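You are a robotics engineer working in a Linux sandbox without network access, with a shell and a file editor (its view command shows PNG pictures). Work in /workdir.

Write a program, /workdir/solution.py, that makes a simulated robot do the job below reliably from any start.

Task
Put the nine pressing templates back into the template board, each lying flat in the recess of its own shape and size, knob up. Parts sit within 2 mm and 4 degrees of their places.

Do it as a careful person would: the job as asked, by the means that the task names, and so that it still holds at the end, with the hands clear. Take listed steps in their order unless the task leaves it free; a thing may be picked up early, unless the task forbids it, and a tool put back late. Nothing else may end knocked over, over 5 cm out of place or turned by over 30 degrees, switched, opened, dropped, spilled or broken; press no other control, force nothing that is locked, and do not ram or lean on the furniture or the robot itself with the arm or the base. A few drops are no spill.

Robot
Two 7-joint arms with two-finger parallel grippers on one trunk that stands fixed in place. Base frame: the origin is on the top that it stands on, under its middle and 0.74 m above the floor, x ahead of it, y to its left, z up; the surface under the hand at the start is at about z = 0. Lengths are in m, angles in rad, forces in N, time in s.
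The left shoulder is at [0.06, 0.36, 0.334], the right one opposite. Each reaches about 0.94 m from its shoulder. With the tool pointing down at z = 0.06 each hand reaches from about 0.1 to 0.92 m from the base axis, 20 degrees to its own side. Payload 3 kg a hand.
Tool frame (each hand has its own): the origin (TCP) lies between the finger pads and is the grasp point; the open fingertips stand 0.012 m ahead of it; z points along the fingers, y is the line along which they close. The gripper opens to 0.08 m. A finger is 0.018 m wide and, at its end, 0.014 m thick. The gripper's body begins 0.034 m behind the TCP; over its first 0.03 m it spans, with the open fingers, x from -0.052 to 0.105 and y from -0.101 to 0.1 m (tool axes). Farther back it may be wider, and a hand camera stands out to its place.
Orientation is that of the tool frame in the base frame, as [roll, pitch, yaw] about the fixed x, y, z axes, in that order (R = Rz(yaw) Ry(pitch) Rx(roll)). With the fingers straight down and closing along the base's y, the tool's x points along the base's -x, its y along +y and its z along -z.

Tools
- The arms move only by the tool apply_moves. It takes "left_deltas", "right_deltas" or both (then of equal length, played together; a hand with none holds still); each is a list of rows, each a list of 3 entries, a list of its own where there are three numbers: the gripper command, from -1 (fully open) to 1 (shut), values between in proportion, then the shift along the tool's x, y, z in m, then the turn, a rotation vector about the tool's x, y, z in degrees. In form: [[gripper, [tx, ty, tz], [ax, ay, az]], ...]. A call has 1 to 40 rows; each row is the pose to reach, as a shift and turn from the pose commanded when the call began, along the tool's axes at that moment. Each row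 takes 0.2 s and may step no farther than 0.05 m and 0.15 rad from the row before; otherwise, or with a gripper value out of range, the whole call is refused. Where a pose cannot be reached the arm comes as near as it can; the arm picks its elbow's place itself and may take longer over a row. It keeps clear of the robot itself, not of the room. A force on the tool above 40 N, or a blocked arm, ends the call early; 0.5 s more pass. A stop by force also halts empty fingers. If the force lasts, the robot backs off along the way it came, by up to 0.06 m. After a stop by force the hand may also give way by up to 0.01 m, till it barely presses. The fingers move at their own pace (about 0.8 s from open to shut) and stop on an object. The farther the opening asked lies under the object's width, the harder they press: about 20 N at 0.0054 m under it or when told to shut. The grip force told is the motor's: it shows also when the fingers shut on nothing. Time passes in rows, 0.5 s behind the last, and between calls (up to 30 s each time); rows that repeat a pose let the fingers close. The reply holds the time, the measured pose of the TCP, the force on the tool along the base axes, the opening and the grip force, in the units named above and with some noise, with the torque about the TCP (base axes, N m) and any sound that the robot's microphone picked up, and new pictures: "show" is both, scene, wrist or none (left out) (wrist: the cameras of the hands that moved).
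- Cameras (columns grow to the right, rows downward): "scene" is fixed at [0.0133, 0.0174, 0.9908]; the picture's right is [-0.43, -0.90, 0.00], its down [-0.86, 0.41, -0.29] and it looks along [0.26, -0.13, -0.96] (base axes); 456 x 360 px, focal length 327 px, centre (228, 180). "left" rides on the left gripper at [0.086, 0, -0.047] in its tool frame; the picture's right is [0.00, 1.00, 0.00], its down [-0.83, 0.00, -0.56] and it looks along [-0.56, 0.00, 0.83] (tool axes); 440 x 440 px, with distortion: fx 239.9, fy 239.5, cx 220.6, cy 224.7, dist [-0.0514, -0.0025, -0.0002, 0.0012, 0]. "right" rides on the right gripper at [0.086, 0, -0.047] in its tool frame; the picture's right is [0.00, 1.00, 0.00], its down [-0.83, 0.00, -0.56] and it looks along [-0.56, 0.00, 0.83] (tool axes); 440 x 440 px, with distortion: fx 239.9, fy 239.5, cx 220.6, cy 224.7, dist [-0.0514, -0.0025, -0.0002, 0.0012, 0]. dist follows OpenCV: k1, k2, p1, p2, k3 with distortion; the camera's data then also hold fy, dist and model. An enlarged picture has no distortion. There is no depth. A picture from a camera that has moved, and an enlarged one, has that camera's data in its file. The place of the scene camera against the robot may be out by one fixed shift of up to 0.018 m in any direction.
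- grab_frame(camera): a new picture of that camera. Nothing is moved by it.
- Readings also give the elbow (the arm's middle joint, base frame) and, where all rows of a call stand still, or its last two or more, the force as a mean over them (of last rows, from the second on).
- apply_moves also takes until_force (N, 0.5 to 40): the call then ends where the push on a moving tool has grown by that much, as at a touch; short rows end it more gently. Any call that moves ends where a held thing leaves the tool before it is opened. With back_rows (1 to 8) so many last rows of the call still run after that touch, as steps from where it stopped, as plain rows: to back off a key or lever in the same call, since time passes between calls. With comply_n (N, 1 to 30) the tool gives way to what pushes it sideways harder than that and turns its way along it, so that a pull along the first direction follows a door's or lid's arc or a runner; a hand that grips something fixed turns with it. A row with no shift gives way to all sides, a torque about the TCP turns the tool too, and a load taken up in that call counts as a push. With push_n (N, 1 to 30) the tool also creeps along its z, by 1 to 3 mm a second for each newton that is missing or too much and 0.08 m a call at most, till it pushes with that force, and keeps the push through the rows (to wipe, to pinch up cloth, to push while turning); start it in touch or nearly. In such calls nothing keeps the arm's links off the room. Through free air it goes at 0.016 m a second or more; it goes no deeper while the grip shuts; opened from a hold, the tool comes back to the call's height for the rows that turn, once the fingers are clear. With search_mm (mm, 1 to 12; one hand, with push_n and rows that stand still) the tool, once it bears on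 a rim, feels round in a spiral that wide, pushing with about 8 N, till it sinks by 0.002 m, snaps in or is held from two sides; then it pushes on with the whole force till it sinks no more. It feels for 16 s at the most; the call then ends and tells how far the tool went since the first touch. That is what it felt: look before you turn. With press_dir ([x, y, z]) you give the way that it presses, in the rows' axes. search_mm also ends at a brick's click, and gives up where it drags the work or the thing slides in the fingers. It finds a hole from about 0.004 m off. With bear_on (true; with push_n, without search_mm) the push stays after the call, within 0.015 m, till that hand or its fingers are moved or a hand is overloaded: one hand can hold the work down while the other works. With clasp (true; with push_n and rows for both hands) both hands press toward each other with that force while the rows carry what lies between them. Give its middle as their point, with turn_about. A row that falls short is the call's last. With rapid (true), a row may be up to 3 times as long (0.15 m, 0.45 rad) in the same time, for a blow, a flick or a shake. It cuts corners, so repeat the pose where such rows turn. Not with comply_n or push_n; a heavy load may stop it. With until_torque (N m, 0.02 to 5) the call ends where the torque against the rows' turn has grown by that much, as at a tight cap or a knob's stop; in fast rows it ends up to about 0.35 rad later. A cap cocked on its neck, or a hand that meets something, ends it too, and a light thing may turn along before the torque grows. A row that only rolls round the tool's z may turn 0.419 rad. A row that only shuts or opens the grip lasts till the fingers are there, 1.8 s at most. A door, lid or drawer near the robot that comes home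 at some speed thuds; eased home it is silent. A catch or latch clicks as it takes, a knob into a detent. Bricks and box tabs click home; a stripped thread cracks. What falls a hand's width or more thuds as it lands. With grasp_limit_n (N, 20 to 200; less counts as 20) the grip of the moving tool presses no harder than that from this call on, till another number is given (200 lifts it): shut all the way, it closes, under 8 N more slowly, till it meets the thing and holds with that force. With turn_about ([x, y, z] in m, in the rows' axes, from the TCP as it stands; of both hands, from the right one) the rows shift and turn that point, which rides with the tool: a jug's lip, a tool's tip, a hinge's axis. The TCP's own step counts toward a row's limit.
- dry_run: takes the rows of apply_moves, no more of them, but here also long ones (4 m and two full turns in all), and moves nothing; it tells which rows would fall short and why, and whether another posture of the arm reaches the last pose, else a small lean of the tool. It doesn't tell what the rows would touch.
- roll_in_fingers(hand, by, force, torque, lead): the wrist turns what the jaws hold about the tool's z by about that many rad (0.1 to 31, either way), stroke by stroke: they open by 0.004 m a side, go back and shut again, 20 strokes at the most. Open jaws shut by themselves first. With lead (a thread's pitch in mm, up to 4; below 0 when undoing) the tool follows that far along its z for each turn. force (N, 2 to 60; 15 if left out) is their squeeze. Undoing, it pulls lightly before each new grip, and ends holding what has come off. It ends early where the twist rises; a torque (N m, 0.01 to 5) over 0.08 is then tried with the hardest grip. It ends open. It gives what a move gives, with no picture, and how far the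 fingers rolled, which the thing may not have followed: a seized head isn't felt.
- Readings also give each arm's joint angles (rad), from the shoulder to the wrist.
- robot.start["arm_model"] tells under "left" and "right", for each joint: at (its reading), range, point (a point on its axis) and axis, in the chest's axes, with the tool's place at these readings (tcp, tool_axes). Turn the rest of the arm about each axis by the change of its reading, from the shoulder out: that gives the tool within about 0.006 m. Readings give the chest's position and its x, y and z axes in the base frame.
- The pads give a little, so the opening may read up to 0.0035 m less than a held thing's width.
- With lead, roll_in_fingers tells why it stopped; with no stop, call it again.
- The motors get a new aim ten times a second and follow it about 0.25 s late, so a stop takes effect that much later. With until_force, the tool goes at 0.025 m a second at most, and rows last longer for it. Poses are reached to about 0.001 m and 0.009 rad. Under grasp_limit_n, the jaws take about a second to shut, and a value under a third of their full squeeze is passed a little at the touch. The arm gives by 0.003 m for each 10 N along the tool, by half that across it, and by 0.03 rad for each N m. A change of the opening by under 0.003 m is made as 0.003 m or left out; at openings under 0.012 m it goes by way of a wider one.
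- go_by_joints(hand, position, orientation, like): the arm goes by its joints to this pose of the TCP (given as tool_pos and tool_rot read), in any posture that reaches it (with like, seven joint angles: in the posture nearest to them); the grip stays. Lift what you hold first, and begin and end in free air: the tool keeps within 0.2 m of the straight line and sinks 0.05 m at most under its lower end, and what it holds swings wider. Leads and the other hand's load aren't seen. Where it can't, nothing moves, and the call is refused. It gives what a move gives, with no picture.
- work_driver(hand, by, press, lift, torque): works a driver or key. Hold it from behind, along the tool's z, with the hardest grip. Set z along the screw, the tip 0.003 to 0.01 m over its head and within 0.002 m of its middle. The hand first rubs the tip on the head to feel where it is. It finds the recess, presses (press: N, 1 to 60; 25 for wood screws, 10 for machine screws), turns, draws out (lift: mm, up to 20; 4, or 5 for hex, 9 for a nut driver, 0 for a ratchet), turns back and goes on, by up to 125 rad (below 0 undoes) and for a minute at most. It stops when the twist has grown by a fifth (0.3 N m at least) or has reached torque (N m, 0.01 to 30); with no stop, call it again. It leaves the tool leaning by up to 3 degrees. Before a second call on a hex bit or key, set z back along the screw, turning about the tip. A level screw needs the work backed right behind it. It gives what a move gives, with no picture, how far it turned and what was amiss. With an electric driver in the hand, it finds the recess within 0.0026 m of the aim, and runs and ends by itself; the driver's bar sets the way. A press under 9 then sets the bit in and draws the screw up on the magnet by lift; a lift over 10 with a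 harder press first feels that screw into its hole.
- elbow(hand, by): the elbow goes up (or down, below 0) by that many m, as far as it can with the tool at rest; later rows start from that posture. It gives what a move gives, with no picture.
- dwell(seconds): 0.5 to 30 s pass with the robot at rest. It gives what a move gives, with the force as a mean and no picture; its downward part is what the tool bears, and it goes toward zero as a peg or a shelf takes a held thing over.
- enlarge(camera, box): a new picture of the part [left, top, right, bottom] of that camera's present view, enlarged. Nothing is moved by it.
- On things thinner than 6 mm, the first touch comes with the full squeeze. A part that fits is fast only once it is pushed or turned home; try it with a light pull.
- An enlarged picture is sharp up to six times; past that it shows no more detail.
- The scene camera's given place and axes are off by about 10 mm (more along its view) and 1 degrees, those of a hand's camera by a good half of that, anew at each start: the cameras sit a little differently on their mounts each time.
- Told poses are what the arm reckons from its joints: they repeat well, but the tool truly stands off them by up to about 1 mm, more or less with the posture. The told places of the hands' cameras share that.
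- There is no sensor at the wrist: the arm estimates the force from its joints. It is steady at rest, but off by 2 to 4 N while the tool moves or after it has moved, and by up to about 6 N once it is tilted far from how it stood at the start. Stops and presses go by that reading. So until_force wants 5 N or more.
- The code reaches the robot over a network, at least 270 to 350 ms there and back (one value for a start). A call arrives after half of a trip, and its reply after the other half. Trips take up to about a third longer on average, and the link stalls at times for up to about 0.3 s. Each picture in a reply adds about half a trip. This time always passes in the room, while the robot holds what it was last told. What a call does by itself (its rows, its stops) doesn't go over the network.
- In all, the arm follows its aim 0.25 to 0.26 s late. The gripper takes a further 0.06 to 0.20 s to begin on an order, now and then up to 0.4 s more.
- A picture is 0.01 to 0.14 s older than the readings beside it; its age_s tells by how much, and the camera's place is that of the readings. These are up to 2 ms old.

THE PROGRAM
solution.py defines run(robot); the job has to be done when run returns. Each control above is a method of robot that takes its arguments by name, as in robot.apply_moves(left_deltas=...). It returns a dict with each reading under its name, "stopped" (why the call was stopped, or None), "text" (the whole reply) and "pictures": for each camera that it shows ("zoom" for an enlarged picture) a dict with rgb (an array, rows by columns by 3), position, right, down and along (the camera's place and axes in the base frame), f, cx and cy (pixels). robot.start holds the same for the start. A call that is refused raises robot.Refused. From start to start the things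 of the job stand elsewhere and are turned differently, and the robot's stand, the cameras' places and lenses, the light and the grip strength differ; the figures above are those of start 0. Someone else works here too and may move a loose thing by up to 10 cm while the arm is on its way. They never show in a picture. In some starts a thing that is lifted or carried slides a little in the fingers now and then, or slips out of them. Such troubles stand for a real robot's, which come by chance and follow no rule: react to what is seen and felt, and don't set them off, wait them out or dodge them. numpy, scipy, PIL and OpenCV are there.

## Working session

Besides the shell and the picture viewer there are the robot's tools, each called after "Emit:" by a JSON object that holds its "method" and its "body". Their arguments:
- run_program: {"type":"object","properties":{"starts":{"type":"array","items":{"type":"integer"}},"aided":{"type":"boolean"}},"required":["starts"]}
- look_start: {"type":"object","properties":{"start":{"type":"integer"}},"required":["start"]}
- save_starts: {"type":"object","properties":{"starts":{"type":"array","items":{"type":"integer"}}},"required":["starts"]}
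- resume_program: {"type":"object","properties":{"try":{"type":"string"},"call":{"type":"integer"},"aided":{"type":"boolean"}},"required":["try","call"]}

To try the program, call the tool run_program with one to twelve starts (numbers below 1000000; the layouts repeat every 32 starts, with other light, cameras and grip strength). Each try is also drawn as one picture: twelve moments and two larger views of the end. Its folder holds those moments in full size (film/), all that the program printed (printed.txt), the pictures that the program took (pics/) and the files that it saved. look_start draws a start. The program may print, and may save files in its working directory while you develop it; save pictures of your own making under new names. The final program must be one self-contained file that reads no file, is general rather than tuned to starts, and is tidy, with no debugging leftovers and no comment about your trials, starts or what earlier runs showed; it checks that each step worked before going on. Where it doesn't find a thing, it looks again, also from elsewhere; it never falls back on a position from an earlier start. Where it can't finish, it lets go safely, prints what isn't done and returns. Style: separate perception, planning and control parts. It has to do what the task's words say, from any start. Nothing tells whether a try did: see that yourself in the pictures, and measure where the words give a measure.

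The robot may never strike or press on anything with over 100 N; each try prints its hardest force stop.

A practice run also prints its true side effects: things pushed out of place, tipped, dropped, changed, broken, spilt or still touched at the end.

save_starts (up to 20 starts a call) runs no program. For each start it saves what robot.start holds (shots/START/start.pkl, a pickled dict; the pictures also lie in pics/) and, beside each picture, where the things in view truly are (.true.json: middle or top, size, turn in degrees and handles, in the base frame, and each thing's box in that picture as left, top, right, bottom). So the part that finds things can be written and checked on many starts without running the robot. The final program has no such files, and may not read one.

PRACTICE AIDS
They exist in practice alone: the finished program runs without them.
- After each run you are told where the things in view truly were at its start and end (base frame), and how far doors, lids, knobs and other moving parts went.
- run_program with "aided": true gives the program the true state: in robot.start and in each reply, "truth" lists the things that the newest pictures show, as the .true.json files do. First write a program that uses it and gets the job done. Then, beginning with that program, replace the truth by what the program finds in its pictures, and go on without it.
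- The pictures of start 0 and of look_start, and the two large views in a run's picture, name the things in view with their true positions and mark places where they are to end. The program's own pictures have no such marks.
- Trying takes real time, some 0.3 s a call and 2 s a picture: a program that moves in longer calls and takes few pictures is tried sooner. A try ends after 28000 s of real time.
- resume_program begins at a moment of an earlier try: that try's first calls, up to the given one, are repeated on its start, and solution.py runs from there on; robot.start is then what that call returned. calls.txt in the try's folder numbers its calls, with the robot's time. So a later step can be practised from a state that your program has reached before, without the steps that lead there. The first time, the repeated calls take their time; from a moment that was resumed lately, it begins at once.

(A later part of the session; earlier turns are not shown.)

```bash
cd /workdir && cat parts/60_job.py
```

```text
# ---------------------------------------------------------------------------
# The job
# ---------------------------------------------------------------------------

WORK_DEPTH = 0.32         # the arms go no farther than this behind the middle of the board
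SURVEY_HEIGHT = 0.44
STEREO_BASE = 0.05
SPOT_RADIUS = 0.05
REFUSALS = 7
ATTEMPTS = 8
ROUNDS = 3


@dataclass
class Load:
    """A template in a hand."""
    hand: str
    template: Template
    grip: np.ndarray          # its pose in the tool frame
    refuge: np.ndarray        # where it can be laid down if need be
    spot: np.ndarray = None   # where on the table it is to go, if not into its recess
    misses: int = 0


class Job:
    def __init__(self, robot):
        self.arms = Arms(robot)
        self.cameras = Cameras(self.arms)
        self.room = Room()
        self.loose = {}           # template -> its pose, for those that lie about and are found
        self.seated = set()
        self.load = None
        self.parked = set()
        self.stations = []        # points of the table that the survey looks down on
        self.table_grid, self.bare = None, None

    # -- the whole --

    def run(self):
        self.clear_view()
        self.survey()
        for _ in range(ROUNDS):
            for template in self.order():
                self.put_back(template)
            self.check_board()
            if len(self.seated) == len(TEMPLATES):
                break

    def order(self):
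        """Those lying on the board first, then each hand's share, the easy ones first."""
        def rank(template):
            if template not in self.loose:
                return 4, 0.0
            transfer = self.plan(template, [])
            if self.loose[template][2, 3] > PLATE_THICKNESS:
                return 0, transfer.cost
            return (3 if transfer.hand is None else 1 + HANDS.index(transfer.hand)), transfer.cost

        return sorted((other for other in TEMPLATES if other not in self.seated), key=rank)

    def put_back(self, template):
        """Bring a template into its recess, going on from wherever a setback leaves it."""
        for _ in range(ATTEMPTS):
            try:
                if self.load is None:
                    self.fetch(template)
                if self.load is not None and self.load.spot is not None:
                    self.set_down()
                elif self.load is not None:
                    self.insert()
            except Setback as setback:
                print(f"{template.name}: {setback}")
                self.recover()
                if isinstance(setback, Impasse):
                    break
            if template in self.seated:
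                print(f"{template.name}: in its recess")
                break
        self.free_hand()

    def recover(self):
        """Notice a lost load, and get the hands off the table."""
        if self.load is not None and not self.arms.holds(self.load.hand):
            print(f"{self.load.template.name}: it has left the fingers")
            self.load = None
        for hand in set(HANDS) - self.parked:
            if self.load is None:
                self.arms.set_opening(hand, KNOB_OPENING)
            rise = BOARD_HEIGHT + GRASP_HEIGHT + HOVER - self.arms.tool(hand)[2, 3]
            if rise > 0.025:
                self.withdraw(hand, min(rise, HOVER))

    def free_hand(self):
        """Lay down what is held: at its refuge, else on any free spot."""
        for _ in range(ATTEMPTS):
            load = self.load
            if load is None:
                return
            try:
                load.spot = load.refuge
                self.set_down()
            except Setback as setback:
                print(f"while laying the {load.template.name} down: {setback}")
                self.recover()
                load.refuge = self.find_refuge(load)

    def finish(self):
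        """Let go, take the hands away and tell what is left."""
        for step in [self.recover, self.free_hand] + [partial(self.park, hand) for hand in HANDS]:
            try:
                step()
            except Setback as setback:
                print(f"while clearing the hands: {setback}")
        left = [template.name for template in TEMPLATES if template not in self.seated]
        print("Not done: " + ", ".join(left) if left else "All templates are in their recesses.")

    # -- getting about --

    def seat(self, template):
        return self.room.board @ template.seat

    def update_room(self, without=None):
        self.room.joints = {hand: self.arms.joints(hand) for hand in HANDS}
        poses = [pose for template, pose in self.loose.items() if template is not without]
        poses += [self.seat(template) for template in self.seated]
        knobs = [moved(pose, (0.0, 0.0, KNOB_TOP - KNOB_RADIUS)) for pose in poses]
        for template, pose in self.loose.items():
            if template is not without and tilt_of(pose) > 0.2:
                knobs += list(moved(pose, at_height(0.8 * template.outline, 0.0)))
        self.room.knobs = np.reshape(knobs, (-1, 3))

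    def travel(self, hand, stance):
        """Bring an arm into a stance, the other one being out of the way."""
        if stance.joints is None:
            raise Setback("there is no room for the hand")
        self.park(other_hand(hand))
        self.parked.discard(hand)
        self.follow_route(hand, stance.joints)

    def follow_route(self, hand, goal):
        """Bring an arm into a posture, by another route where the robot refuses a move."""
        load = NO_SPHERES if self.load is None else load_spheres(self.load.template, self.load.grip)
        refused = []
        while len(refused) < REFUSALS:
            self.update_room()
            route = plan_route(self.room, hand, goal, load, refused)
            if route is None:
                break
            try:
                for joints in route:
                    before = self.arms.joints(hand)
                    self.arms.swing(hand, joints)
                return
            except Balk:
                refused.append((before, joints))
            except Bump:
                self.room.wariness += 0.03
                self.room.balked.append((hand, goal))
                self.arms.swing(hand, before)
                raise
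        self.room.balked.append((hand, goal))
        raise Balk("no route was found")

    def park(self, hand):
        for attempts_left in (2, 1, 0):
            if hand in self.parked:
                return
            self.update_room()
            stance = parking_stance(self.room, hand)
            if stance.joints is None:
                raise Setback("there is no room to park")
            try:
                self.follow_route(hand, stance.joints)
                self.parked.add(hand)
            except Balk:
                if not attempts_left:
                    raise
            finally:
                self.room.resting[hand] = self.arms.joints(hand)

    def clear_view(self):
        """Draw both hands back and above whatever may stand on the table, then park them."""
        spheres = [arm_spheres(hand, self.arms.joints(hand)) for hand in HANDS]
        self.room.limit = max((centres[:, 0] + radii).max() for centres, radii in spheres)
        for hand in HANDS:
            tool = self.arms.tool(hand)
            back = np.clip(tool[0, 3] - 0.42, 0.0, 0.08)
            rise = max(UNSEEN_HEIGHT + 0.1 - tool[2, 3], 0.0)
            self.arms.move(hand, make_pose(None, (-back, 0.0, rise)) @ tool, pace=0.03)
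        self.room.resting = {hand: self.arms.joints(hand) for hand in HANDS}
        for hand in reversed(HANDS):
            self.park(hand)

    def withdraw(self, hand, height=HOVER):
        """Draw a hand back along its fingers; a load first goes straight up, out of any recess."""
        tool = self.arms.tool(hand)
        lift = RECESS_DEPTH + 0.002 if self.load is not None and tool[2, 3] > 0.03 else 0.0
        lifted = raised(tool, lift)
        self.arms.move(hand, lifted, drawn_back(lifted, height - lift), pace=0.012)

    def go_and_look(self, target, offset, hands=None, rolls=GRASP_YAWS[::2]):
        """Point a hand's camera at a target. Returns the hand, or None if none got there."""
        hands = hands or list(self.cameras.mounts)
        for _ in range(2):
            self.update_room()
            stances = {hand: viewing_stance(self.room, hand, target, np.array(offset), rolls)
                       for hand in hands}
            hand = min(hands, key=lambda hand: stances[hand].cost + 2.0 * (hand in self.parked))
            try:
                self.travel(hand, stances[hand])
                return hand
            except Setback as setback:
                print(f"on the way to a viewpoint: {setback}")
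        return None

    # -- the survey --

    def survey(self):
        """Find the board, map the things around it, and find the templates."""
        hand = HANDS[0]
        board = self.first_sight_of_board(hand)
        self.room.limit = board[0, 3] + WORK_DEPTH
        self.stations = [np.r_[board[:2, 3] + (x, y), 0.0] for x, ys in
                         ((0.06, (0.28, 0.0, -0.28)), (-0.14, (-0.28, 0.0, 0.28))) for y in ys]
        groups = [self.stereo_views(hand) for station in self.stations
                  if self.go_and_look(station, (0.0, 0.0, SURVEY_HEIGHT), [hand])]
        self.room.board = board
        self.calibrate(hand, [view for group in groups for view in group[::2]])
        groups = [[self.cameras.adjusted(hand, view) for view in group] for group in groups]
        stereo = [(view, stereo_heights(view, partners)) for view, *partners in groups]
        self.room.set_heights(*map_heights(stereo, self.is_known))

        views = [group[0] for group in groups]
        self.calibrate(hand, views + self.views_round_board(hand))
        views = [self.cameras.adjusted(hand, view) for view in views]
        self.table_grid = Grid.around(self.room.board[:2, 3] - (0.05, 0.0), (0.4, 0.55), 0.0025)
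        for template in TEMPLATES:
            fit = self.search(template, views, self.table_grid)
            if fit is not None:
                self.loose[template] = fit.pose
        self.room.set_heights(*map_heights(stereo, self.is_known))
        for pose in self.loose.values():
            self.room.clear_round(pose[:3, 3])
        samples = [pose[:2, 3] + circle(0.05, 8) for pose in self.loose.values()]
        samples.append(moved(self.room.board, at_height(1.15 * BOARD_OUTLINE, 0.0))[:, :2])
        self.bare = map_bare_table(views, self.table_grid, np.concatenate(samples))

    def first_sight_of_board(self, hand):
        grid = Grid.around((0.4, 0.0), (0.5, 0.9), 0.004)
        fit = search_board(BoardModel(), self.cameras.scene(), grid)
        for y in (-0.2, -0.5, 0.1, 0.4):
            if fit is None and self.go_and_look(np.array([0.38, y, 0.0]), (0, 0, 0.5), [hand]):
                fit = search_board(BoardModel(), self.cameras.shoot(hand), grid)
        if fit is None:
            raise Impasse("the board wasn't found")
        return levelled(fit.pose, BOARD_HEIGHT)

    def stereo_views(self, hand):
        """Three pictures, from here and from two places close by."""
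        start, views = self.arms.tool(hand), [self.cameras.shoot(hand)]
        outward = np.r_[start[:2, 3] - SHOULDERS[hand][:2], 0.0]
        reach = np.linalg.norm(outward)
        outward *= math.copysign(STEREO_BASE, 0.45 - reach) / reach
        for turn in (-0.7, 0.7):
            self.arms.move(hand, make_pose(None, rot_z(turn) @ outward) @ start, pace=0.03)
            views.append(self.cameras.shoot(hand))
        return views

    def is_known(self, points):
        """Which points belong to the robot, the board or a template."""
        def within(centre, radius):
            return np.linalg.norm(points[:, :2] - centre[:2], axis=1) < radius

        known = over_board(self.room.board, points, 0.012) & (points[:, 2] < 0.05)
        for pose in self.loose.values():
            known |= within(pose[:, 3], 0.025) & (points[:, 2] < 0.05)
        for shoulder in SHOULDERS.values():
            known |= within(shoulder, 0.16) & (points[:, 2] > 0.12)
        return known | (stand_gaps(points) < 0.03)

    def views_round_board(self, hand):
        """Close pictures of the board, with the camera placed and rolled in different ways."""
        views, middle = [], self.room.board[:3, 3]
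        facing = math.atan2(*(middle - SHOULDERS[hand])[1::-1])
        for offset, roll in (((-0.03, 0.1, 0.23), -1.0), ((-0.14, 0.0, 0.2), 0.0),
                             ((-0.03, -0.1, 0.23), 1.0)):
            if self.go_and_look(middle, offset, [hand], facing + roll + np.array([0.0, -0.3, 0.3])):
                views.append(self.cameras.shoot(hand))
        return views

    def calibrate(self, hand, views):
        """Work out from pictures of the board how a hand's camera sits, and where the board is."""
        model, sightings = self.board_model(), []
        grid = Grid.around(self.room.board[:2, 3], 0.33, 0.004)
        for view in nearest_views(views, self.room.board[:3, 3], 6):
            fit = search_board(model, self.cameras.adjusted(hand, view), grid)
            if fit is not None:
                sightings.append((view, fit_pose(model, [view], fit.pose, FREE, CLOSE_SEARCH)))
        if len(sightings) < 2:
            raise Setback(f"the {hand} hand's camera doesn't see enough of the board")
        self.cameras.mounts[hand], self.room.board = calibrate_mount(sightings)

    # -- looking --

    def board_model(self, extra=()):
        return BoardModel(self.seated, list(self.loose.items()) + list(extra))

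    def note_loose(self, template, pose):
        self.loose[template] = pose
        self.room.clear_round(pose[:3, 3])

    def search(self, template, views, grid):
        """The best fit of a template lying flat on the table or on the board, if there is one."""
        on_board = Grid.around(self.room.board[:2, 3], 0.2, grid.cell)
        fits = (search_template(template, views, grid, 0.0)
                + search_template(template, views, on_board, BOARD_HEIGHT - 0.002))
        return best_fit(fit for fit in fits if self.room.may_hold(fit.pose[:3, 3]))

    def search_closely(self, template, views, place, reach):
        fit = self.search(template, views, Grid.around(place, reach, 0.0015))
        return fit and refit_template(template, views, fit.pose, self.room.board)

    def was_clear(self, place):
        """Whether the survey saw nothing but bare table or the board at a place."""
        around = self.table_grid.index(place[:2] + circle(0.015, 6)).T
        return over_board(self.room.board, place, 0.04) or ndimage.map_coordinates(self.bare, around,
                                                                            order=0).any()

    def clues(self, template, view, target):
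        """Places near a target where a wide picture may show a template, the likeliest first."""
        patches = colour_patches(template, view, self.room.board, target)
        options = [(math.dist(place, target) - 150 * min(area, 0.0012) - self.was_clear(place), place)
                   for _, place, area in likely_patches(patches, view)
                   if math.dist(place, target) < 0.35 and self.room.may_hold(place)]
        places = [place for _, place in sorted(options, key=lambda option: option[0])]
        fit = self.search(template, [view], Grid.around(target, 0.32, 0.002))
        return places if fit is None else [fit.pose[:3, 3]] + places

    def examine(self, template, place):
        """Look closely at a place, from all sides unless the template plainly lies flat there.
        Returns the template's pose, or None."""
        views, sightings = [], []
        for offset in at_height(np.r_[[(0.0, 0.0)], circle(-0.1, 3)], 0.18):
            hand = self.go_and_look(place, offset)
            if hand is None:
                continue
            views.append(self.cameras.shoot(hand, place, 0.08))
            mask = plate_mask(template, views[-1], self.room.board, place)
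            if mask is not None:
                sightings.append((views[-1], mask))
            if len(views) == 1:
                flat = self.search_closely(template, views, place, 0.09)
                if flat is not None and flat.support > 0.92:
                    return flat.pose
                if flat is None and mask is None:
                    return None
        pose, agreement = fit_silhouettes(template, sightings) if len(sightings) > 1 else (None, 0)
        if agreement > 0.75:
            return pose
        flat = self.search_closely(template, views, place, 0.09) if views else None
        if flat is not None:
            return flat.pose
        return pose if agreement > 0.6 else None

    def find(self, template):
        """Look for a template below the hand that was used last, then all over the table."""
        busy = min(HANDS, key=lambda hand: hand in self.parked)
        here = self.arms.tool(busy)[:3, 3] * (1, 1, 0)
        stations = sorted(self.stations, key=lambda station: np.linalg.norm(station - here))
        sights, examined = [(here, (0.0, 0.0, 0.3))], []
        for offset in ((0.0, 0.0, 0.36), (-0.1, 0.1, 0.3)):
            sights += [(station, offset) for station in stations]
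        for target, offset in sights:
            hand = self.go_and_look(target, offset)
            places = self.clues(template, self.cameras.shoot(hand), target) if hand else []
            fresh = (place for place in places
                     if all(math.dist(place, other) > 0.03 for other in examined))
            for place in itertools.islice(fresh, 2):
                examined.append(place)
                pose = self.examine(template, place)
                if pose is not None:
                    self.note_loose(template, pose)
                    return
        raise Impasse("it wasn't found")

    def sight_board(self, view, extra):
        """The board's pose as a close picture shows it; None if it shows too little of it."""
        fit = fit_pose(self.board_model(extra), [view], self.room.board, NUDGED, WIDE_SEARCH[1:])
        if fit.support < 0.5 or fit.count < 30:
            return None
        self.room.board = levelled(fit.pose, self.room.board[2, 3])
        return fit.pose

    def search_moved_board(self, view):
        """The board's pose in a wide picture, wherever near its old place it is; else None."""
        grid = Grid.around(self.room.board[:2, 3], 0.33, 0.003)
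        fit = search_board(self.board_model(), view, grid)
        if fit is not None and math.dist(fit.pose[:2, 3], self.room.board[:2, 3]) > 0.003:
            self.room.board = levelled(fit.pose, self.room.board[2, 3])
        return fit and fit.pose

    def sight_template(self, hand, template):
        """Look closely at a template, and note whether it is seated or where it lies."""
        expected = self.loose.pop(template)
        at_seat = is_near(expected, self.seat(template), 0.011, 0.2)
        view = self.cameras.shoot(hand, expected[:3, 3], 0.085 if at_seat else 0.065)
        if at_seat:
            board = self.sight_board(view, [(template, expected)])
            if is_seated(template, view, self.room.board if board is None else board):
                self.seated.add(template)
                return
        fit = refit_template(template, [view], expected, self.room.board)
        if fit is None or fit.support < 0.86:
            found = self.search_closely(template, [self.cameras.shoot(hand)], expected[:3, 3], 0.18)
            fit = best_fit((fit, found))
        if fit is None:
            raise Setback("it isn't seen where it was")
        self.note_loose(template, fit.pose)

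    def sight_load(self, view):
        """Measure how the held template sits in the fingers."""
        load = self.load
        if not self.arms.holds(load.hand):
            raise Setback("the fingers are empty")
        fit = fit_grip(load.template, view, load.grip)
        if fit.support > 0.5:
            load.grip = inverse(view.tool) @ fit.pose

    def inspect(self, template):
        """Go and look at a template from close above."""
        hand = self.go_and_look(self.loose[template][:3, 3], (0.0, 0.0, 0.16))
        if hand:
            self.sight_template(hand, template)

    def check_board(self):
        """Look at the whole board from two sides, and closely at any template that is in doubt."""
        middle, views = self.room.board[:3, 3], []
        for side in (-1, 1):
            hand = self.go_and_look(middle, (-0.05, 0.09 * side, 0.24))
            if hand:
                view = self.cameras.shoot(hand, middle, 0.2)
                seen = self.search_moved_board(view)
                if seen is not None:
                    view.pose = self.room.board @ inverse(seen) @ view.pose
                    views.append(view)
        for template in TEMPLATES:
            if template in self.seated and not fit_seated(template, views, self.room.board):
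                self.seated.discard(template)
                self.loose[template] = self.seat(template)
                try:
                    self.inspect(template)
                except Setback as setback:
                    print(f"{template.name}: {setback}")

    # -- handling --

    def free_spots(self, count=6):
        """Bare places on the table, well apart, where a template can be laid and taken again."""
        space = ndimage.distance_transform_edt(self.bare) * self.table_grid.cell
        points = at_height(self.table_grid.points()[::4, ::4][space[::4, ::4] > SPOT_RADIUS], 0.0)
        for pose in self.loose.values():
            points = points[np.linalg.norm(points - pose[:3, 3], axis=1) > 0.1]
        points = points[(self.room.distance_to_work(points + (0, 0, 0.06)) > 0.059)
                        & (self.room.distance_to_things(points) > SPOT_RADIUS)]
        reach = np.linalg.norm(points[:, :2] - SHOULDERS[HANDS[0]][:2], axis=1)
        costs = (np.abs(reach - 0.42) + 0.3 * np.linalg.norm(points - self.room.board[:3, 3], axis=1)
                 - 2 * np.minimum(self.room.distance_to_things(points + (0, 0, 0.07)), 0.13))
        spots = []
        for point in points[np.argsort(costs)]:
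            if len(spots) < count and all(math.dist(point, spot) > 0.08 for spot in spots):
                spots.append(point)
        return [make_pose(None, spot) for spot in spots]

    def mark_bare(self, template, pose):
        """Note that the table is free where a template lay."""
        outline = moved(pose, at_height(template.outline, 0.0))
        corners = np.round(self.table_grid.index(outline)[:, ::-1]).astype(np.int32)
        footprint = cv2.fillConvexPoly(np.zeros(self.bare.shape, np.uint8), corners, 1)
        self.bare |= cv2.dilate(footprint, disc(5)) > 0

    def find_refuge(self, load):
        self.update_room()
        pose = plan_release(self.room, load.hand, load.template, load.grip, self.free_spots())
        return load.refuge if pose is None else pose

    def plan(self, template, spots):
        self.update_room(without=template)
        pose, transfer = self.loose[template], Transfer(np.inf)
        if tilt_of(pose) < TOPPLED:
            transfer = plan_transfer(self.room, pose, self.seat(template), spots)
        if transfer.hand is None and spots and tilt_of(pose) > LEVEL:
            transfer = plan_righting(self.room, template, pose, spots)
        return transfer

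    def fetch(self, template):
        """Go to a template and look at it closely; unless it is seated, pick it up."""
        if template not in self.loose or tilt_of(self.loose[template]) > TOPPLED:
            self.loose.pop(template, None)
            self.find(template)
        transfer = self.plan(template, self.free_spots())
        hand, expected = transfer.hand, self.loose[template]
        upright = tilt_of(expected) < TOPPLED
        if hand is None:
            if upright:
                self.inspect(template)
            if template in self.seated:
                return
            unchanged = is_near(self.loose[template], expected, 0.003, 0.05)
            raise (Impasse if unchanged else Setback)("no way to take it was found")
        if hand not in self.cameras.mounts:
            self.calibrate(hand, self.views_round_board(hand))
            self.update_room(without=template)

        stance = stance_above(self.room, hand, expected @ transfer.grasp, transfer.flipped)
        self.arms.set_opening(hand, KNOB_OPENING)
        self.travel(hand, stance)
        if upright:
            self.sight_template(hand, template)
        if template not in self.seated:
            if not is_near(self.loose[template], expected, 0.012, 0.15):
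                raise Setback("it doesn't lie where it was seen before")
            self.pick_up(template, transfer, stance)

    def descend(self, hand, stance, near, target, pace):
        """Go exactly to a pose near a target, then on until the target is reached or touched."""
        if not self.arms.can_reach(hand, [near, target]):
            self.room.balked.append((hand, stance.joints))
            raise Balk("the hand can't go down from here")
        self.arms.move_exactly(hand, near)
        self.arms.move(hand, target, pace=pace, until_force=TOUCH_FORCE)

    def pick_up(self, template, transfer, stance):
        hand, pose = transfer.hand, self.loose[template]
        target = pose @ transfer.grasp
        self.descend(hand, stance, drawn_back(target, 0.02), target, pace=0.004)
        if not is_near(self.arms.tool(hand), target, 0.003, 0.03):
            self.room.balked.append((hand, stance.joints))
            raise Setback("the hand didn't get down to it")
        grip = closed_grip(inverse(self.arms.tool(hand)) @ pose)
        self.arms.set_opening(hand, 0.0)
        if not self.arms.holds(hand):
            raise Setback("the fingers closed on nothing")

        del self.loose[template]
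        self.load = Load(hand, template, grip, pose, transfer.spot)
        self.withdraw(hand)
        if pose[2, 3] < PLATE_THICKNESS and tilt_of(pose) < LEVEL:
            self.mark_bare(template, pose)
        else:
            self.load.refuge = self.find_refuge(self.load)
        if not self.arms.holds(hand):
            raise Setback("the fingers are empty")
        if transfer.spot is None:
            self.sight_load(self.cameras.shoot(hand, self.held_pose()[:3, 3], 0.06))

    def held_pose(self):
        return self.arms.tool(self.load.hand) @ self.load.grip

    def carry_above(self, pose):
        """Bring the load to HOVER above a pose. Returns the stance taken."""
        load = self.load
        self.update_room()
        stance = stance_above(self.room, load.hand, pose @ inverse(load.grip),
                              is_flipped(self.arms.joints(load.hand)))
        if stance.joints is None:
            load.spot = load.refuge
        self.travel(load.hand, stance)
        return stance

    def lower(self, stance, pose, above):
        """Lower the load onto a pose, the last part straight down. Returns how high it stays."""
        hand, target = self.load.hand, pose @ inverse(self.load.grip)
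        self.descend(hand, stance, raised(target, above), raised(target, -0.0015), pace=0.0015)
        if not self.arms.holds(hand):
            raise Setback("the fingers are empty")
        return self.arms.tool(hand)[2, 3] - target[2, 3]

    def release(self):
        """Open the fingers, note where the load lies, and draw the hand back."""
        hand = self.load.hand
        self.loose[self.load.template], self.load = self.held_pose(), None
        self.arms.set_opening(hand, KNOB_OPENING)
        self.withdraw(hand)

    def set_down(self):
        """Lay the load on its spot."""
        template, spot = self.load.template, self.load.spot
        self.lower(self.carry_above(spot), spot, 0.015)
        self.release()
        self.loose[template] = levelled(spot, 0.0)

    def insert(self):
        """Carry the load to its recess, line both up in one picture, lower it and look again."""
        load, hand, template = self.load, self.load.hand, self.load.template
        stance = self.carry_above(self.seat(template))
        view = self.cameras.shoot(hand, raised(self.held_pose(), -HOVER / 2)[:3, 3], 0.085)
        self.sight_load(view)
        board = self.sight_board(view, [(template, self.held_pose())])
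        if board is None:
            self.search_moved_board(self.cameras.shoot(hand))
            raise Setback("the board isn't seen where it was")
        height = self.lower(stance, board @ template.seat, RECESS_DEPTH + 0.004)
        if height > 0.7 * RECESS_DEPTH:
            load.misses += 1
            on_the_rim = height < 1.8 * RECESS_DEPTH
            if load.misses < 2 or not on_the_rim:
                load.spot = None if load.misses < 2 else load.refuge
                raise Setback(f"it stayed {1000 * height:.1f} mm above its seat")
        self.release()
        self.sight_template(hand, template)


def run(robot):
    job = Job(robot)
    try:
        job.run()
    except Setback as setback:
        print(f"Stopped early: {setback}")
    finally:
        job.finish()
```

```bash
cd /workdir && sed -n 296,325p parts/40_planning.py; cat parts/20_perception.py
```

```text
    """With the wrist not flipped and flipped: the best posture HOVER above a pose from which the
    tool can go straight to it."""
    low = likely_postures(room, hand, pose)
    high = postures(hand, drawn_back(pose, HOVER)) if len(low) else low
    if not len(high):
        return [Stance(np.inf)] * 2
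    apart = cdist(low, high, "chebyshev")
    high = high[(apart + 0.3 * awkwardness(high)).argmin(1)]
    change = np.abs(high - low).max(1)
    costs = (0.6, 0.4) @ room.costs(hand, np.r_[low, high]).reshape(2, -1) + change ** 2
    return [cheapest(high, np.where((change < 0.9) & (is_flipped(high) == flipped), costs, np.inf))
            for flipped in (False, True)]


def stance_above(room, hand, pose, flipped):
    """The best of those postures, with a preference for one way of the wrist."""
    stances = stances_above(room, hand, pose)
    liked, other = stances[int(flipped)], stances[1 - int(flipped)]
    return liked if liked.cost <= other.cost + FLIP_COST else other


def plan_route(room, hand, goal, load, refused):
    """Postures that lead to a goal with a clear, straight way in joint space between each two.
    `refused` holds the (from, to) that the robot wouldn't do; the more of them there are, the
    farther the route keeps from singular postures, if it can."""
    for caution in range(min(len(refused), 3), -1, -1):
        route = search_route(room, hand, goal, load, refused, FAIR_DEXTERITY * caution / 3)
        if route:
            return route
    return None


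# ---------------------------------------------------------------------------
# Perception: pictures and colours
# ---------------------------------------------------------------------------

TINT_AXES = np.array([[1, -1, 0], [1, 1, -2], [1, 1, 1]]).T / np.array([2 ** 0.5, 6 ** 0.5, 3])


def tints(rgb):
    """Two log-colour components, which shade leaves alone, and the log-lightness."""
    return np.log(rgb + 8.0) @ TINT_AXES


def find_grey(rgb_pictures):
    """The tint that grey things have in a camera."""
    colours = np.concatenate([tints(rgb[::3, ::3].reshape(-1, 3)) for rgb in rgb_pictures])
    colours = colours[(colours[:, 2] > 4.2) & (colours[:, 2] < 5.4), :2]
    grey = np.array([0.015, 0.045])
    for radius in (0.15, 0.10, 0.06, 0.04):
        near = colours[np.linalg.norm(colours - grey, axis=1) < radius]
        if len(near) > 20:
            grey = np.median(near, 0)
    return np.r_[grey, 0.0]


def ramp(values, low, high):
    return np.clip((values - low) / (high - low), 0.0, 1.0)


def disc(radius):
    return cv2.getStructuringElement(cv2.MORPH_ELLIPSE, (2 * radius + 1,) * 2)


def hue_likeness(colours, tint, spread):
    """How far colours share a tint's hue and have at least a good part of its strength."""
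    strength = np.linalg.norm(tint)
    along = colours[..., :2] @ tint / strength
    across = colours[..., :2] @ np.array([-tint[1], tint[0]]) / strength
    width = spread * (0.3 + np.abs(along))
    return np.exp(-0.5 * (across / width) ** 2) * ramp(along / strength, 0.35, 0.7)


def black_likeness(colours, lightness):
    """How far colours are neutral and no lighter than the given log-lightness."""
    neutral = 1 - ramp(np.linalg.norm(colours[..., :2], axis=-1), 0.10, 0.22)
    return neutral * (1 - ramp(colours[..., 2] - lightness, 0.12, 0.40))


@dataclass
class Grid:
    """A patch of the table as an array: rows run along x, columns along y."""
    corner: np.ndarray
    cell: float
    shape: tuple

    @classmethod
    def around(cls, centre, reach, cell):
        reach = np.broadcast_to(reach, 2)
        return cls(np.asarray(centre[:2]) - reach, cell, tuple(int(2 * r / cell) + 1 for r in reach))

    def points(self):
        return np.moveaxis(np.indices(self.shape), 0, -1) * self.cell + self.corner

    def place(self, index):
        return self.corner + np.asarray(index) * self.cell

    def index(self, points):
        return (np.asarray(points)[..., :2] - self.corner) / self.cell


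class View:
    """A picture without distortion, its camera's pose, and what the hand hides in it."""

    def __init__(self, picture, tool=None, opening=None):
        self.rgb = cv2.GaussianBlur(np.asarray(picture["rgb"], np.float32), (0, 0), 0.6)
        axes = np.c_[picture["right"], picture["down"], picture["along"]]
        self.told_pose = make_pose(Rotation.from_matrix(axes).as_matrix(), picture["position"])
        self.pose = self.told_pose
        self.focal = float(picture["f"])
        self.centre = np.array([picture["cx"], picture["cy"]]) - 0.5
        self.size = np.array(self.rgb.shape[1::-1])
        self.grey = np.zeros(3)
        self.hidden = np.zeros(self.rgb.shape[:2], np.uint8)
        self.tool, self.opening = tool, opening

    @property
    def position(self):
        return self.pose[:3, 3]

    def local(self, points):
        return (np.asarray(points, float) - self.position) @ self.pose[:3, :3]

    def project(self, points):
        local = self.local(points)
        return local[..., :2] / np.maximum(local[..., 2:], 1e-3) * self.focal + self.centre

    def rays(self, pixels):
        flat = (pixels - self.centre) / self.focal
        return np.concatenate([flat, np.ones_like(flat[..., :1])], -1) @ self.pose[:3, :3].T

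    def pixels_per_metre(self, point):
        return self.focal / max(self.local(point)[2], 0.02)

    def silhouette(self, solids, margin):
        """Mask of convex solids, grown by a margin in metres."""
        mask = np.zeros_like(self.hidden)
        for points in solids:
            if self.local(points)[:, 2].min() < 0.003:
                continue
            hull = cv2.convexHull(np.round(self.project(points)).astype(np.int32))
            cv2.fillConvexPoly(mask, hull, 1)
            width = 2 * margin * self.pixels_per_metre(points.mean(0))
            cv2.polylines(mask, [hull], True, 1, int(np.clip(width, 1, 200)))
        return mask

    def shows(self, pixels, covered=None):
        """Which pixels lie in the picture and are not hidden."""
        hidden = self.hidden if covered is None else self.hidden | covered
        inside = ((pixels >= 3) & (pixels < self.size - 4)).all(-1)
        index = np.where(inside[..., None], pixels + 0.5, 0).astype(int)
        return inside & (hidden[index[..., 1], index[..., 0]] == 0)

    def sample(self, pixels):
        """Colours at a two-dimensional array of pixels."""
        return cv2.remap(self.rgb, np.clip(pixels, -9, 9999).astype(np.float32), None,
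                         cv2.INTER_LINEAR, borderMode=cv2.BORDER_REPLICATE)

    def colours(self, rgb):
        return tints(rgb) - self.grey

    def median_colour(self, points, covered=None):
        pixels = self.project(points)
        pixels = pixels[self.shows(pixels, covered)]
        if len(pixels) < 4:
            return None
        return np.median(self.colours(self.sample(pixels[None])[0]), 0)

    def from_above(self, grid, z):
        """The colours of a level plane on a grid, and where the picture shows it."""
        points = np.dstack([grid.points(), np.full(grid.shape, z)])
        pixels = self.project(points)
        return self.colours(self.sample(pixels)), self.shows(pixels)


# ---------------------------------------------------------------------------
# Perception: fitting a shape to its edges
# ---------------------------------------------------------------------------

@dataclass
class Fit:
    pose: np.ndarray
    support: float            # share of the visible outline that has an edge where it should
    count: int                # number of such edge points
    information: np.ndarray   # inverse covariance of a step from the pose

    def spread(self):
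        """Standard deviations of the pose's shift and turn along its own axes."""
        return np.sqrt(np.diag(np.linalg.inv(self.information)))


def best_fit(fits):
    return max(filter(None, fits), key=lambda fit: fit.support, default=None)


class TemplateModel:
    """The outline of a plate, as the border of its colour."""

    def __init__(self, template, sunk=False):
        self.template, self.sunk = template, sunk
        self.darkening = sunk and not template.is_black
        self.points, self.normals = border_samples(template.outline, 0.0015)
        self.inner = at_height(np.r_[self.points - 0.002 * self.normals,
                                     self.points - 0.004 * self.normals], PLATE_THICKNESS)

    def outline(self, view, pose):
        """Points of the outline, their normals, and the inner edge of the side seen there."""
        eye = moved(inverse(pose), view.position)
        side_seen = (((eye[:2] - self.points) * self.normals).sum(1) > 0) & (not self.sunk)
        return (at_height(self.points, ~side_seen * PLATE_THICKNESS), self.normals,
                at_height(self.points, PLATE_THICKNESS))

    def covered(self, view, pose):
        return view.silhouette([moved(pose, KNOB_POINTS)], 0.0015)

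    def colour(self, view, pose):
        """The colour inside the outline, if it is this template's."""
        colour = view.median_colour(moved(pose, self.inner), self.covered(view, pose))
        if colour is None:
            return None
        if self.template.is_black:
            return colour if np.linalg.norm(colour[:2]) < 0.15 else None
        return colour if hue_likeness(colour, self.template.tint, 0.14) > 0.3 else None

    def likeness(self, view, pose):
        colour = self.colour(view, pose)
        if self.template.is_black:
            lightness = 4.2 if colour is None else colour[2]
            return lambda colours: black_likeness(colours, lightness)
        if colour is None:
            return lambda colours: hue_likeness(colours, self.template.tint, 0.12)
        return lambda colours: hue_likeness(colours, colour[:2], 0.06)


class BoardModel:
    """The board's outline and its empty recesses, as the border of the wood."""
    darkening = False

    def __init__(self, filled=(), loose=()):
        """`loose` holds (template, pose) of those that may hide a part of the board."""
        self.loose = [moved(pose, points) for template, pose in loose
                      for points in (template.plate_corners(), KNOB_POINTS)]
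        self.rim, self.rim_normals = border_samples(BOARD_OUTLINE, 0.005)
        self.filled = list(filled)
        self.walls, self.wall_normals = np.zeros((0, 2)), np.zeros((0, 2))
        for template in TEMPLATES:
            if template not in self.filled:
                points, normals = border_samples(template.outline + template.seat[:2, 3], 0.0025)
                self.walls = np.r_[self.walls, points]
                self.wall_normals = np.r_[self.wall_normals, normals]

    def outline(self, view, pose):
        eye = moved(inverse(pose), view.position)
        side_seen = ((eye[:2] - self.rim) * self.rim_normals).sum(1) > 0
        slope = ((eye[:2] - self.walls) * self.wall_normals).sum(1) / eye[2]
        level = RECESS_WALL[np.argmin(RECESS_WALL[:, 0] + slope[:, None] * RECESS_WALL[:, 1], 1)]
        walls = at_height(self.walls + level[:, :1] * self.wall_normals, -level[:, 1])
        points = np.r_[at_height(self.rim, side_seen * -BOARD_HEIGHT), walls]
        return points, np.r_[self.rim_normals, -self.wall_normals], points

    def covered(self, view, pose):
        knobs = [moved(pose @ template.seat, KNOB_POINTS) for template in self.filled]
        return view.silhouette(knobs + self.loose, 0.002)

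    def likeness(self, view, pose):
        return lambda colours: hue_likeness(colours, WOOD_TINT, 0.13)


def find_edges(view, outer, inner, normals, reach, likeness, darkening):
    """Along each normal, the offset in pixels at which a colour ends (nan where it doesn't).
    A side face of any colour may lie between the `inner` pixels and the `outer` ones.
    With `darkening` the colour ends at a dark gap, whatever hue that has."""
    offsets = np.arange(-reach - 3.0, reach + 3.01, 0.5)
    along = normals[:, None, ::-1] * (1, -1)

    def profile(pixels):
        lines = pixels[:, None] + offsets[:, None] * normals[:, None]
        rgb = sum(view.sample(lines + k * along) for k in (-1.2, 0.0, 1.2)) / 3
        return rgb, likeness(view.colours(rgb)), rgb[:, 7:-3] - rgb[:, 3:-7]

    (rgb, outside, outer_step), (_, inside, inner_step) = profile(outer), profile(inner)
    outer_change, inner_change = np.linalg.norm((outer_step, inner_step), axis=-1)
    change = outer_change + inner_change
    border = inside[:, :-10] - outside[:, 10:]
    if darkening:
        border = inside[:, :-10] * ((outer_step * rgb[:, :-10] ** 2).sum(-1) < 0)
    peak = (change[:, 1:-1] >= change[:, :-2]) & (change[:, 1:-1] >= change[:, 2:])
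    usable = peak & (border[:, 1:-1] > 0.3) & (change[:, 1:-1] > 9.0)
    strength = np.log1p(outer_change / 3) + 0.7 * np.log1p(inner_change / 3)
    nearness = 1 - 0.3 * (offsets[6:-6] / max(reach, 1.0)) ** 2
    score = usable * (np.sqrt(np.abs(border)) * strength)[:, 1:-1] * nearness
    best = score.argmax(1) + 1
    rows = np.arange(len(best))
    before, top, after = (change[rows, best + k] for k in (-1, 0, 1))
    fine = np.clip(0.5 * (after - before) / np.maximum(2 * top - before - after, 1e-6), -1, 1)
    return np.where(score.max(1) > 0, offsets[best + 5] + 0.5 * fine, np.nan)


def measure_outline(model, view, pose, reach):
    """Visible outline points of a model, their picture normals and the edges found for them."""
    points, normals, inner = model.outline(view, pose)
    pixels, inner = view.project(moved(pose, points)), view.project(moved(pose, inner))
    covered = model.covered(view, pose)
    shown = view.shows(pixels, covered) & view.shows(inner, covered)
    if not shown.any():
        return np.zeros((0, 3)), np.zeros((0, 2)), np.zeros((0, 2))
    points, normals, pixels = points[shown], at_height(normals[shown], 0.0), pixels[shown]
    outward = view.project(moved(pose, points + 1e-4 * normals)) - pixels
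    along = view.project(moved(pose, points + 1e-4 * np.cross(normals, (0, 0, 1)))) - pixels
    across = along[:, ::-1] * (1, -1) / np.linalg.norm(along, axis=1, keepdims=True)
    across *= np.sign((across * outward).sum(1, keepdims=True))
    scale = np.median([view.pixels_per_metre(p) for p in moved(pose, points[::8])])
    offsets = find_edges(view, pixels, inner[shown], across, round(np.clip(reach * scale, 2, 60)),
                         model.likeness(view, pose), model.darkening)
    return points, across, pixels + offsets[:, None] * across


def edge_errors(view, pose, points, across, edges):
    """Distances in pixels from outline points to their edges, and their change with the pose."""
    local = view.local(moved(pose, points))
    errors = ((edges - view.project(moved(pose, points))) * across).sum(1)
    pull = np.c_[across, -(across * local[:, :2]).sum(1) / local[:, 2]] * view.focal / local[:, 2:]
    pull = pull @ view.pose[:3, :3].T @ pose[:3, :3]
    return errors, np.c_[pull, np.cross(points, pull)]


EDGE_NOISE = 1.5   # pixels; generous, since neighbouring edge points err together


def stiffness_of(leeway, frame):
    """The inverse covariance of a step whose parts in another frame have the given spreads."""
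    turn, shift = frame[:3, :3], frame[:3, 3]
    into_frame = np.block([[turn, np.cross(shift, turn.T).T], [np.zeros((3, 3)), turn]])
    return into_frame.T @ np.diag(1 / np.square(leeway)) @ into_frame


def fit_pose(model, views, guess, leeway, reaches, frame=np.eye(4)):
    """Fit a model to its edges. `leeway` is how far each part of the guess may be off: shift and
    turn in axes in which the model has the pose `frame`. `reaches` tells how far to search for
    the edges in successive rounds."""
    stiffness = stiffness_of(leeway, frame)
    pose, information, hits, total = guess, stiffness, 0, 0
    for reach in reaches:
        outlines = [measure_outline(model, view, pose, reach) for view in views]
        total = sum(len(points) for points, _, _ in outlines)
        for _ in range(5):
            information, hits = stiffness.copy(), 0
            pull = -stiffness @ to_step(inverse(guess) @ pose)
            for view, (points, across, edges) in zip(views, outlines):
                found = ~np.isnan(edges[:, 0])
                errors, slopes = edge_errors(view, pose, points[found], across[found], edges[found])
                scale = view.pixels_per_metre(pose[:3, 3])
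                weights = (1 + (errors / max(0.8, 0.3 * reach * scale)) ** 2) ** -2 / EDGE_NOISE ** 2
                information += slopes.T @ (slopes * weights[:, None])
                pull += slopes.T @ (errors * weights)
                hits += int((np.abs(errors) < max(1.0, 0.0005 * scale)).sum())
            pose = pose @ from_step(np.linalg.solve(information, pull))
    return Fit(pose, hits / max(total, 1), hits, information)


FLAT = np.array([0.03, 0.03, 0.001, 0.002, 0.002, 0.5])
LYING = np.array([0.03, 0.03, 0.003, 0.02, 0.02, 0.5])
NUDGED = np.array([0.01, 0.01, 0.002, 0.004, 0.004, 0.05])
FREE = np.array([0.03, 0.03, 0.03, 0.3, 0.3, 0.5])
WIDE_SEARCH = (0.008, 0.005, 0.003, 0.0015, 0.0008, 0.0008)
CLOSE_SEARCH = (0.003, 0.0015, 0.0008, 0.0008)


# ---------------------------------------------------------------------------
# Perception: finding the board and the templates
# ---------------------------------------------------------------------------

def turned_patterns(paint, radius, cell, count):
    """A pattern drawn at `count` yaws. `paint(canvas, to_pixels)` draws it."""
    half = int(radius / cell) + 1
    for yaw in np.arange(count) * 2 * np.pi / count:
        def to_pixels(polygon, turn=rot_z(yaw)[:2, :2]):
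            return np.round((polygon @ turn.T / cell + half)[:, ::-1] * 16).astype(np.int32)
        canvas = np.zeros((2 * half + 1, 2 * half + 1), np.float32)
        paint(canvas, to_pixels)
        yield yaw, canvas / np.abs(canvas).sum()


def best_matches(evidence, patterns):
    """For each cell the best score among the patterns centred there, and that pattern's yaw."""
    scores = np.full(evidence.shape, -1.0, np.float32)
    yaws = np.zeros(evidence.shape)
    for yaw, pattern in patterns:
        score = cv2.filter2D(evidence.astype(np.float32), -1, pattern,
                             borderType=cv2.BORDER_CONSTANT)
        yaws[score > scores] = yaw
        scores = np.maximum(scores, score)
    return scores, yaws


def paint_board(canvas, to_pixels):
    cv2.fillConvexPoly(canvas, to_pixels(BOARD_OUTLINE * 1.13), -1.0, shift=4)
    cv2.fillConvexPoly(canvas, to_pixels(BOARD_OUTLINE), 1.0, shift=4)
    for template in TEMPLATES:
        cv2.fillConvexPoly(canvas, to_pixels(template.outline + template.seat[:2, 3]), -2.0, shift=4)


def search_board(model, view, grid):
    """Find the board anywhere on a grid; all six parts of its pose are fitted."""
    colours, shown = view.from_above(grid, BOARD_HEIGHT)
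    evidence = (2 * hue_likeness(colours, WOOD_TINT, 0.15) - 1) * shown
    scores, yaws = best_matches(evidence, turned_patterns(paint_board, 0.205, grid.cell, 90))
    index = np.unravel_index(scores.argmax(), scores.shape)
    guess = flat_pose(*grid.place(index), BOARD_HEIGHT, yaws[index])
    fit = fit_pose(model, [view], guess, (0.03, 0.03, 0.02, 0.03, 0.03, 0.2),
                   (0.012,) + WIDE_SEARCH)
    return fit if scores[index] > 0.1 and fit.support > 0.45 and fit.count > 60 else None


def plate_evidence(template, colours, cell):
    """How much each cell of a view from above looks like this template's plate."""
    if not template.is_black:
        return hue_likeness(colours, template.tint, 0.12)
    size = int(0.05 / cell) | 1
    lightness = cv2.GaussianBlur(colours[..., 2].astype(np.float32), (0, 0), 1.0)
    ground = ndimage.grey_opening(ndimage.grey_closing(lightness, size), size // 2)
    return black_likeness(colours, ground - 0.65)


def has_knob(model, view, pose):
    """Whether a pale knob is seen on a plate of the template's colour."""
    plate = model.colour(view, pose)
    top, neck = (view.median_colour(moved(pose, at_height(circle(0.003), z)))
                 for z in (KNOB_TOP, KNOB_TOP - KNOB_RADIUS))
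    if plate is None or top is None or neck is None or np.linalg.norm(top[:2]) > 0.2:
        return False
    if model.template.is_black:
        return top[2] > plate[2] + 0.45 and neck[2] > plate[2] + 0.15
    return top[2] > plate[2] - 0.15


def nearest_views(views, point, count):
    """The views that show a point and its surroundings largest."""
    around = point + at_height(circle(0.03, 6), 0.0)
    showing = [view for view in views if view.shows(view.project(around)).sum() >= 4]
    return sorted(showing, key=lambda view: np.linalg.norm(view.position - point) / view.focal)[:count]


def is_template(model, views, fit):
    """Whether a fit has the outline, the colour and the knob of its template."""
    return (fit.support > 0.55 and fit.count > 25
            and any(has_knob(model, view, fit.pose) for view in views))


def search_template(template, views, grid, z):
    """Fits of a template lying about flat at about height z anywhere on a grid."""
    likeness, shown = 0.0, 0
    for view in views:
        colours, in_view = view.from_above(grid, z + PLATE_THICKNESS)
        likeness, shown = likeness + plate_evidence(template, colours, grid.cell) * in_view, shown + in_view
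    likeness, shown = likeness / np.maximum(shown, 1), shown > 0
    size = int(0.04 / grid.cell)
    density = cv2.blur(likeness, (size, size))
    peaks = np.argwhere((density > 0.15) & (density == ndimage.maximum_filter(density, size)))

    def paint(canvas, to_pixels):
        outline = to_pixels(template.outline)
        cv2.polylines(canvas, [outline], True, -1.0, size // 2, shift=4)
        cv2.fillConvexPoly(canvas, outline, 1.5, shift=4)
        cv2.fillConvexPoly(canvas, to_pixels(circle(0.01)), 0.0, shift=4)

    patterns = list(turned_patterns(paint, 0.054, grid.cell, 60))
    evidence, half, guesses = (2 * likeness - 1) * shown, int(0.07 / grid.cell), []
    for peak in sorted(peaks, key=lambda peak: -density[tuple(peak)])[:30]:
        low = np.maximum(peak - half, 0)
        patch = evidence[low[0]:peak[0] + half + 1, low[1]:peak[1] + half + 1]
        for first in range(0, len(patterns), 10):
            scores, yaws = best_matches(patch, patterns[first:first + 10])
            index = np.unravel_index(scores.argmax(), scores.shape)
            guesses.append((scores[index], flat_pose(*grid.place(low + index), z, yaws[index])))

    model, fits, tried = TemplateModel(template), [], []
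    for score, guess in sorted(guesses, key=lambda option: -option[0]):
        near = nearest_views(views, guess[:3, 3], 2)
        if (score > 0.3 and len(tried) < 12 and any(model.colour(view, guess) is not None for view in near)
                and not any(is_near(guess, other, 0.006, 0.25) for other in tried)):
            tried.append(guess)
            fit = fit_pose(model, near, guess, LYING, WIDE_SEARCH[1:])
            if is_template(model, near, fit):
                fits.append(fit)
    return fits


def refit_template(template, views, guess, board):
    """The pose of a loose template near a guess: flat on the table or the board, unless it is
    seen not to be."""
    model = TemplateModel(template)
    free = fit_pose(model, views, guess, FREE, WIDE_SEARCH)
    place, levels, bias = free.pose[:3, 3], (0.0,), 0.1
    if over_board(board, place):
        levels, bias = (BOARD_HEIGHT, BOARD_HEIGHT - RECESS_DEPTH), 0.03
    sight = place - views[0].position
    guesses = [flat_pose(*(place + sight * (z - place[2]) / sight[2]), yaw_of(free.pose))
               for z in levels] + [levelled(guess, z) for z in levels]
    flat = best_fit(fit_pose(model, views, start, FLAT, CLOSE_SEARCH) for start in guesses)
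    fit = flat if flat.support > free.support - bias else free
    return fit if is_template(model, views, fit) else None


# How far a held template may be off, in the tool's axes: the pads keep it centred and square.
STEADY_GRIP = np.array([0.0008, 0.0007, 0.0012, 0.01, 0.015, 0.03])
SLIPPED_GRIP = np.array([0.003, 0.001, 0.004, 0.025, 0.2, 0.4])


def fit_grip(template, view, grip):
    """The fit of a held template whose pose in the tool frame was last `grip`."""
    model, guess = TemplateModel(template), view.tool @ grip
    steady = fit_pose(model, [view], guess, STEADY_GRIP, CLOSE_SEARCH, grip)
    if steady.support > 0.95:
        return steady
    slips = [(0, 0, drop, 0, pitch, turn) for drop, pitch, turn in
             ((0, 0, 0), (0.004, 0, 0), (0, -0.2, 0), (0, 0.2, 0), (0, 0, -0.3), (0, 0, 0.3))]
    slipped = max((fit_pose(model, [view], view.tool @ from_step(slip) @ grip, SLIPPED_GRIP,
                            WIDE_SEARCH, grip) for slip in np.array(slips)),
                  key=lambda fit: fit.count * fit.support)
    return slipped if slipped.support > steady.support + 0.08 else steady


SEAT_PLAY = np.array([0.001, 0.001, 0.0007, 0.005, 0.005, 0.02])
SEAT_LEEWAY = np.array([0.003, 0.003, 0.003, 0.06, 0.06, 0.1])


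def fit_seated(template, views, board):
    """The fit of a template that lies in its recess, if it is seen there."""
    seat, model = board @ template.seat, TemplateModel(template, sunk=True)
    fit = fit_pose(model, views, seat, SEAT_PLAY, CLOSE_SEARCH[1:])
    return fit if is_template(model, views, fit) and is_near(fit.pose, seat, 0.002, 0.04) else None


def is_seated(template, view, board):
    """Whether a close picture shows a template lying level in its recess."""
    fit = fit_seated(template, [view], board)
    if fit is None or fit.support < (0.6 if template.is_black else 0.8):
        return False
    free = fit_pose(TemplateModel(template, sunk=True), [view], fit.pose, SEAT_LEEWAY,
                    CLOSE_SEARCH[1:])
    heights = moved(inverse(board) @ free.pose, at_height(template.outline, 0.0))[:, 2]
    return np.ptp(heights) < (0.0028 if template.is_black else 0.0018)
```

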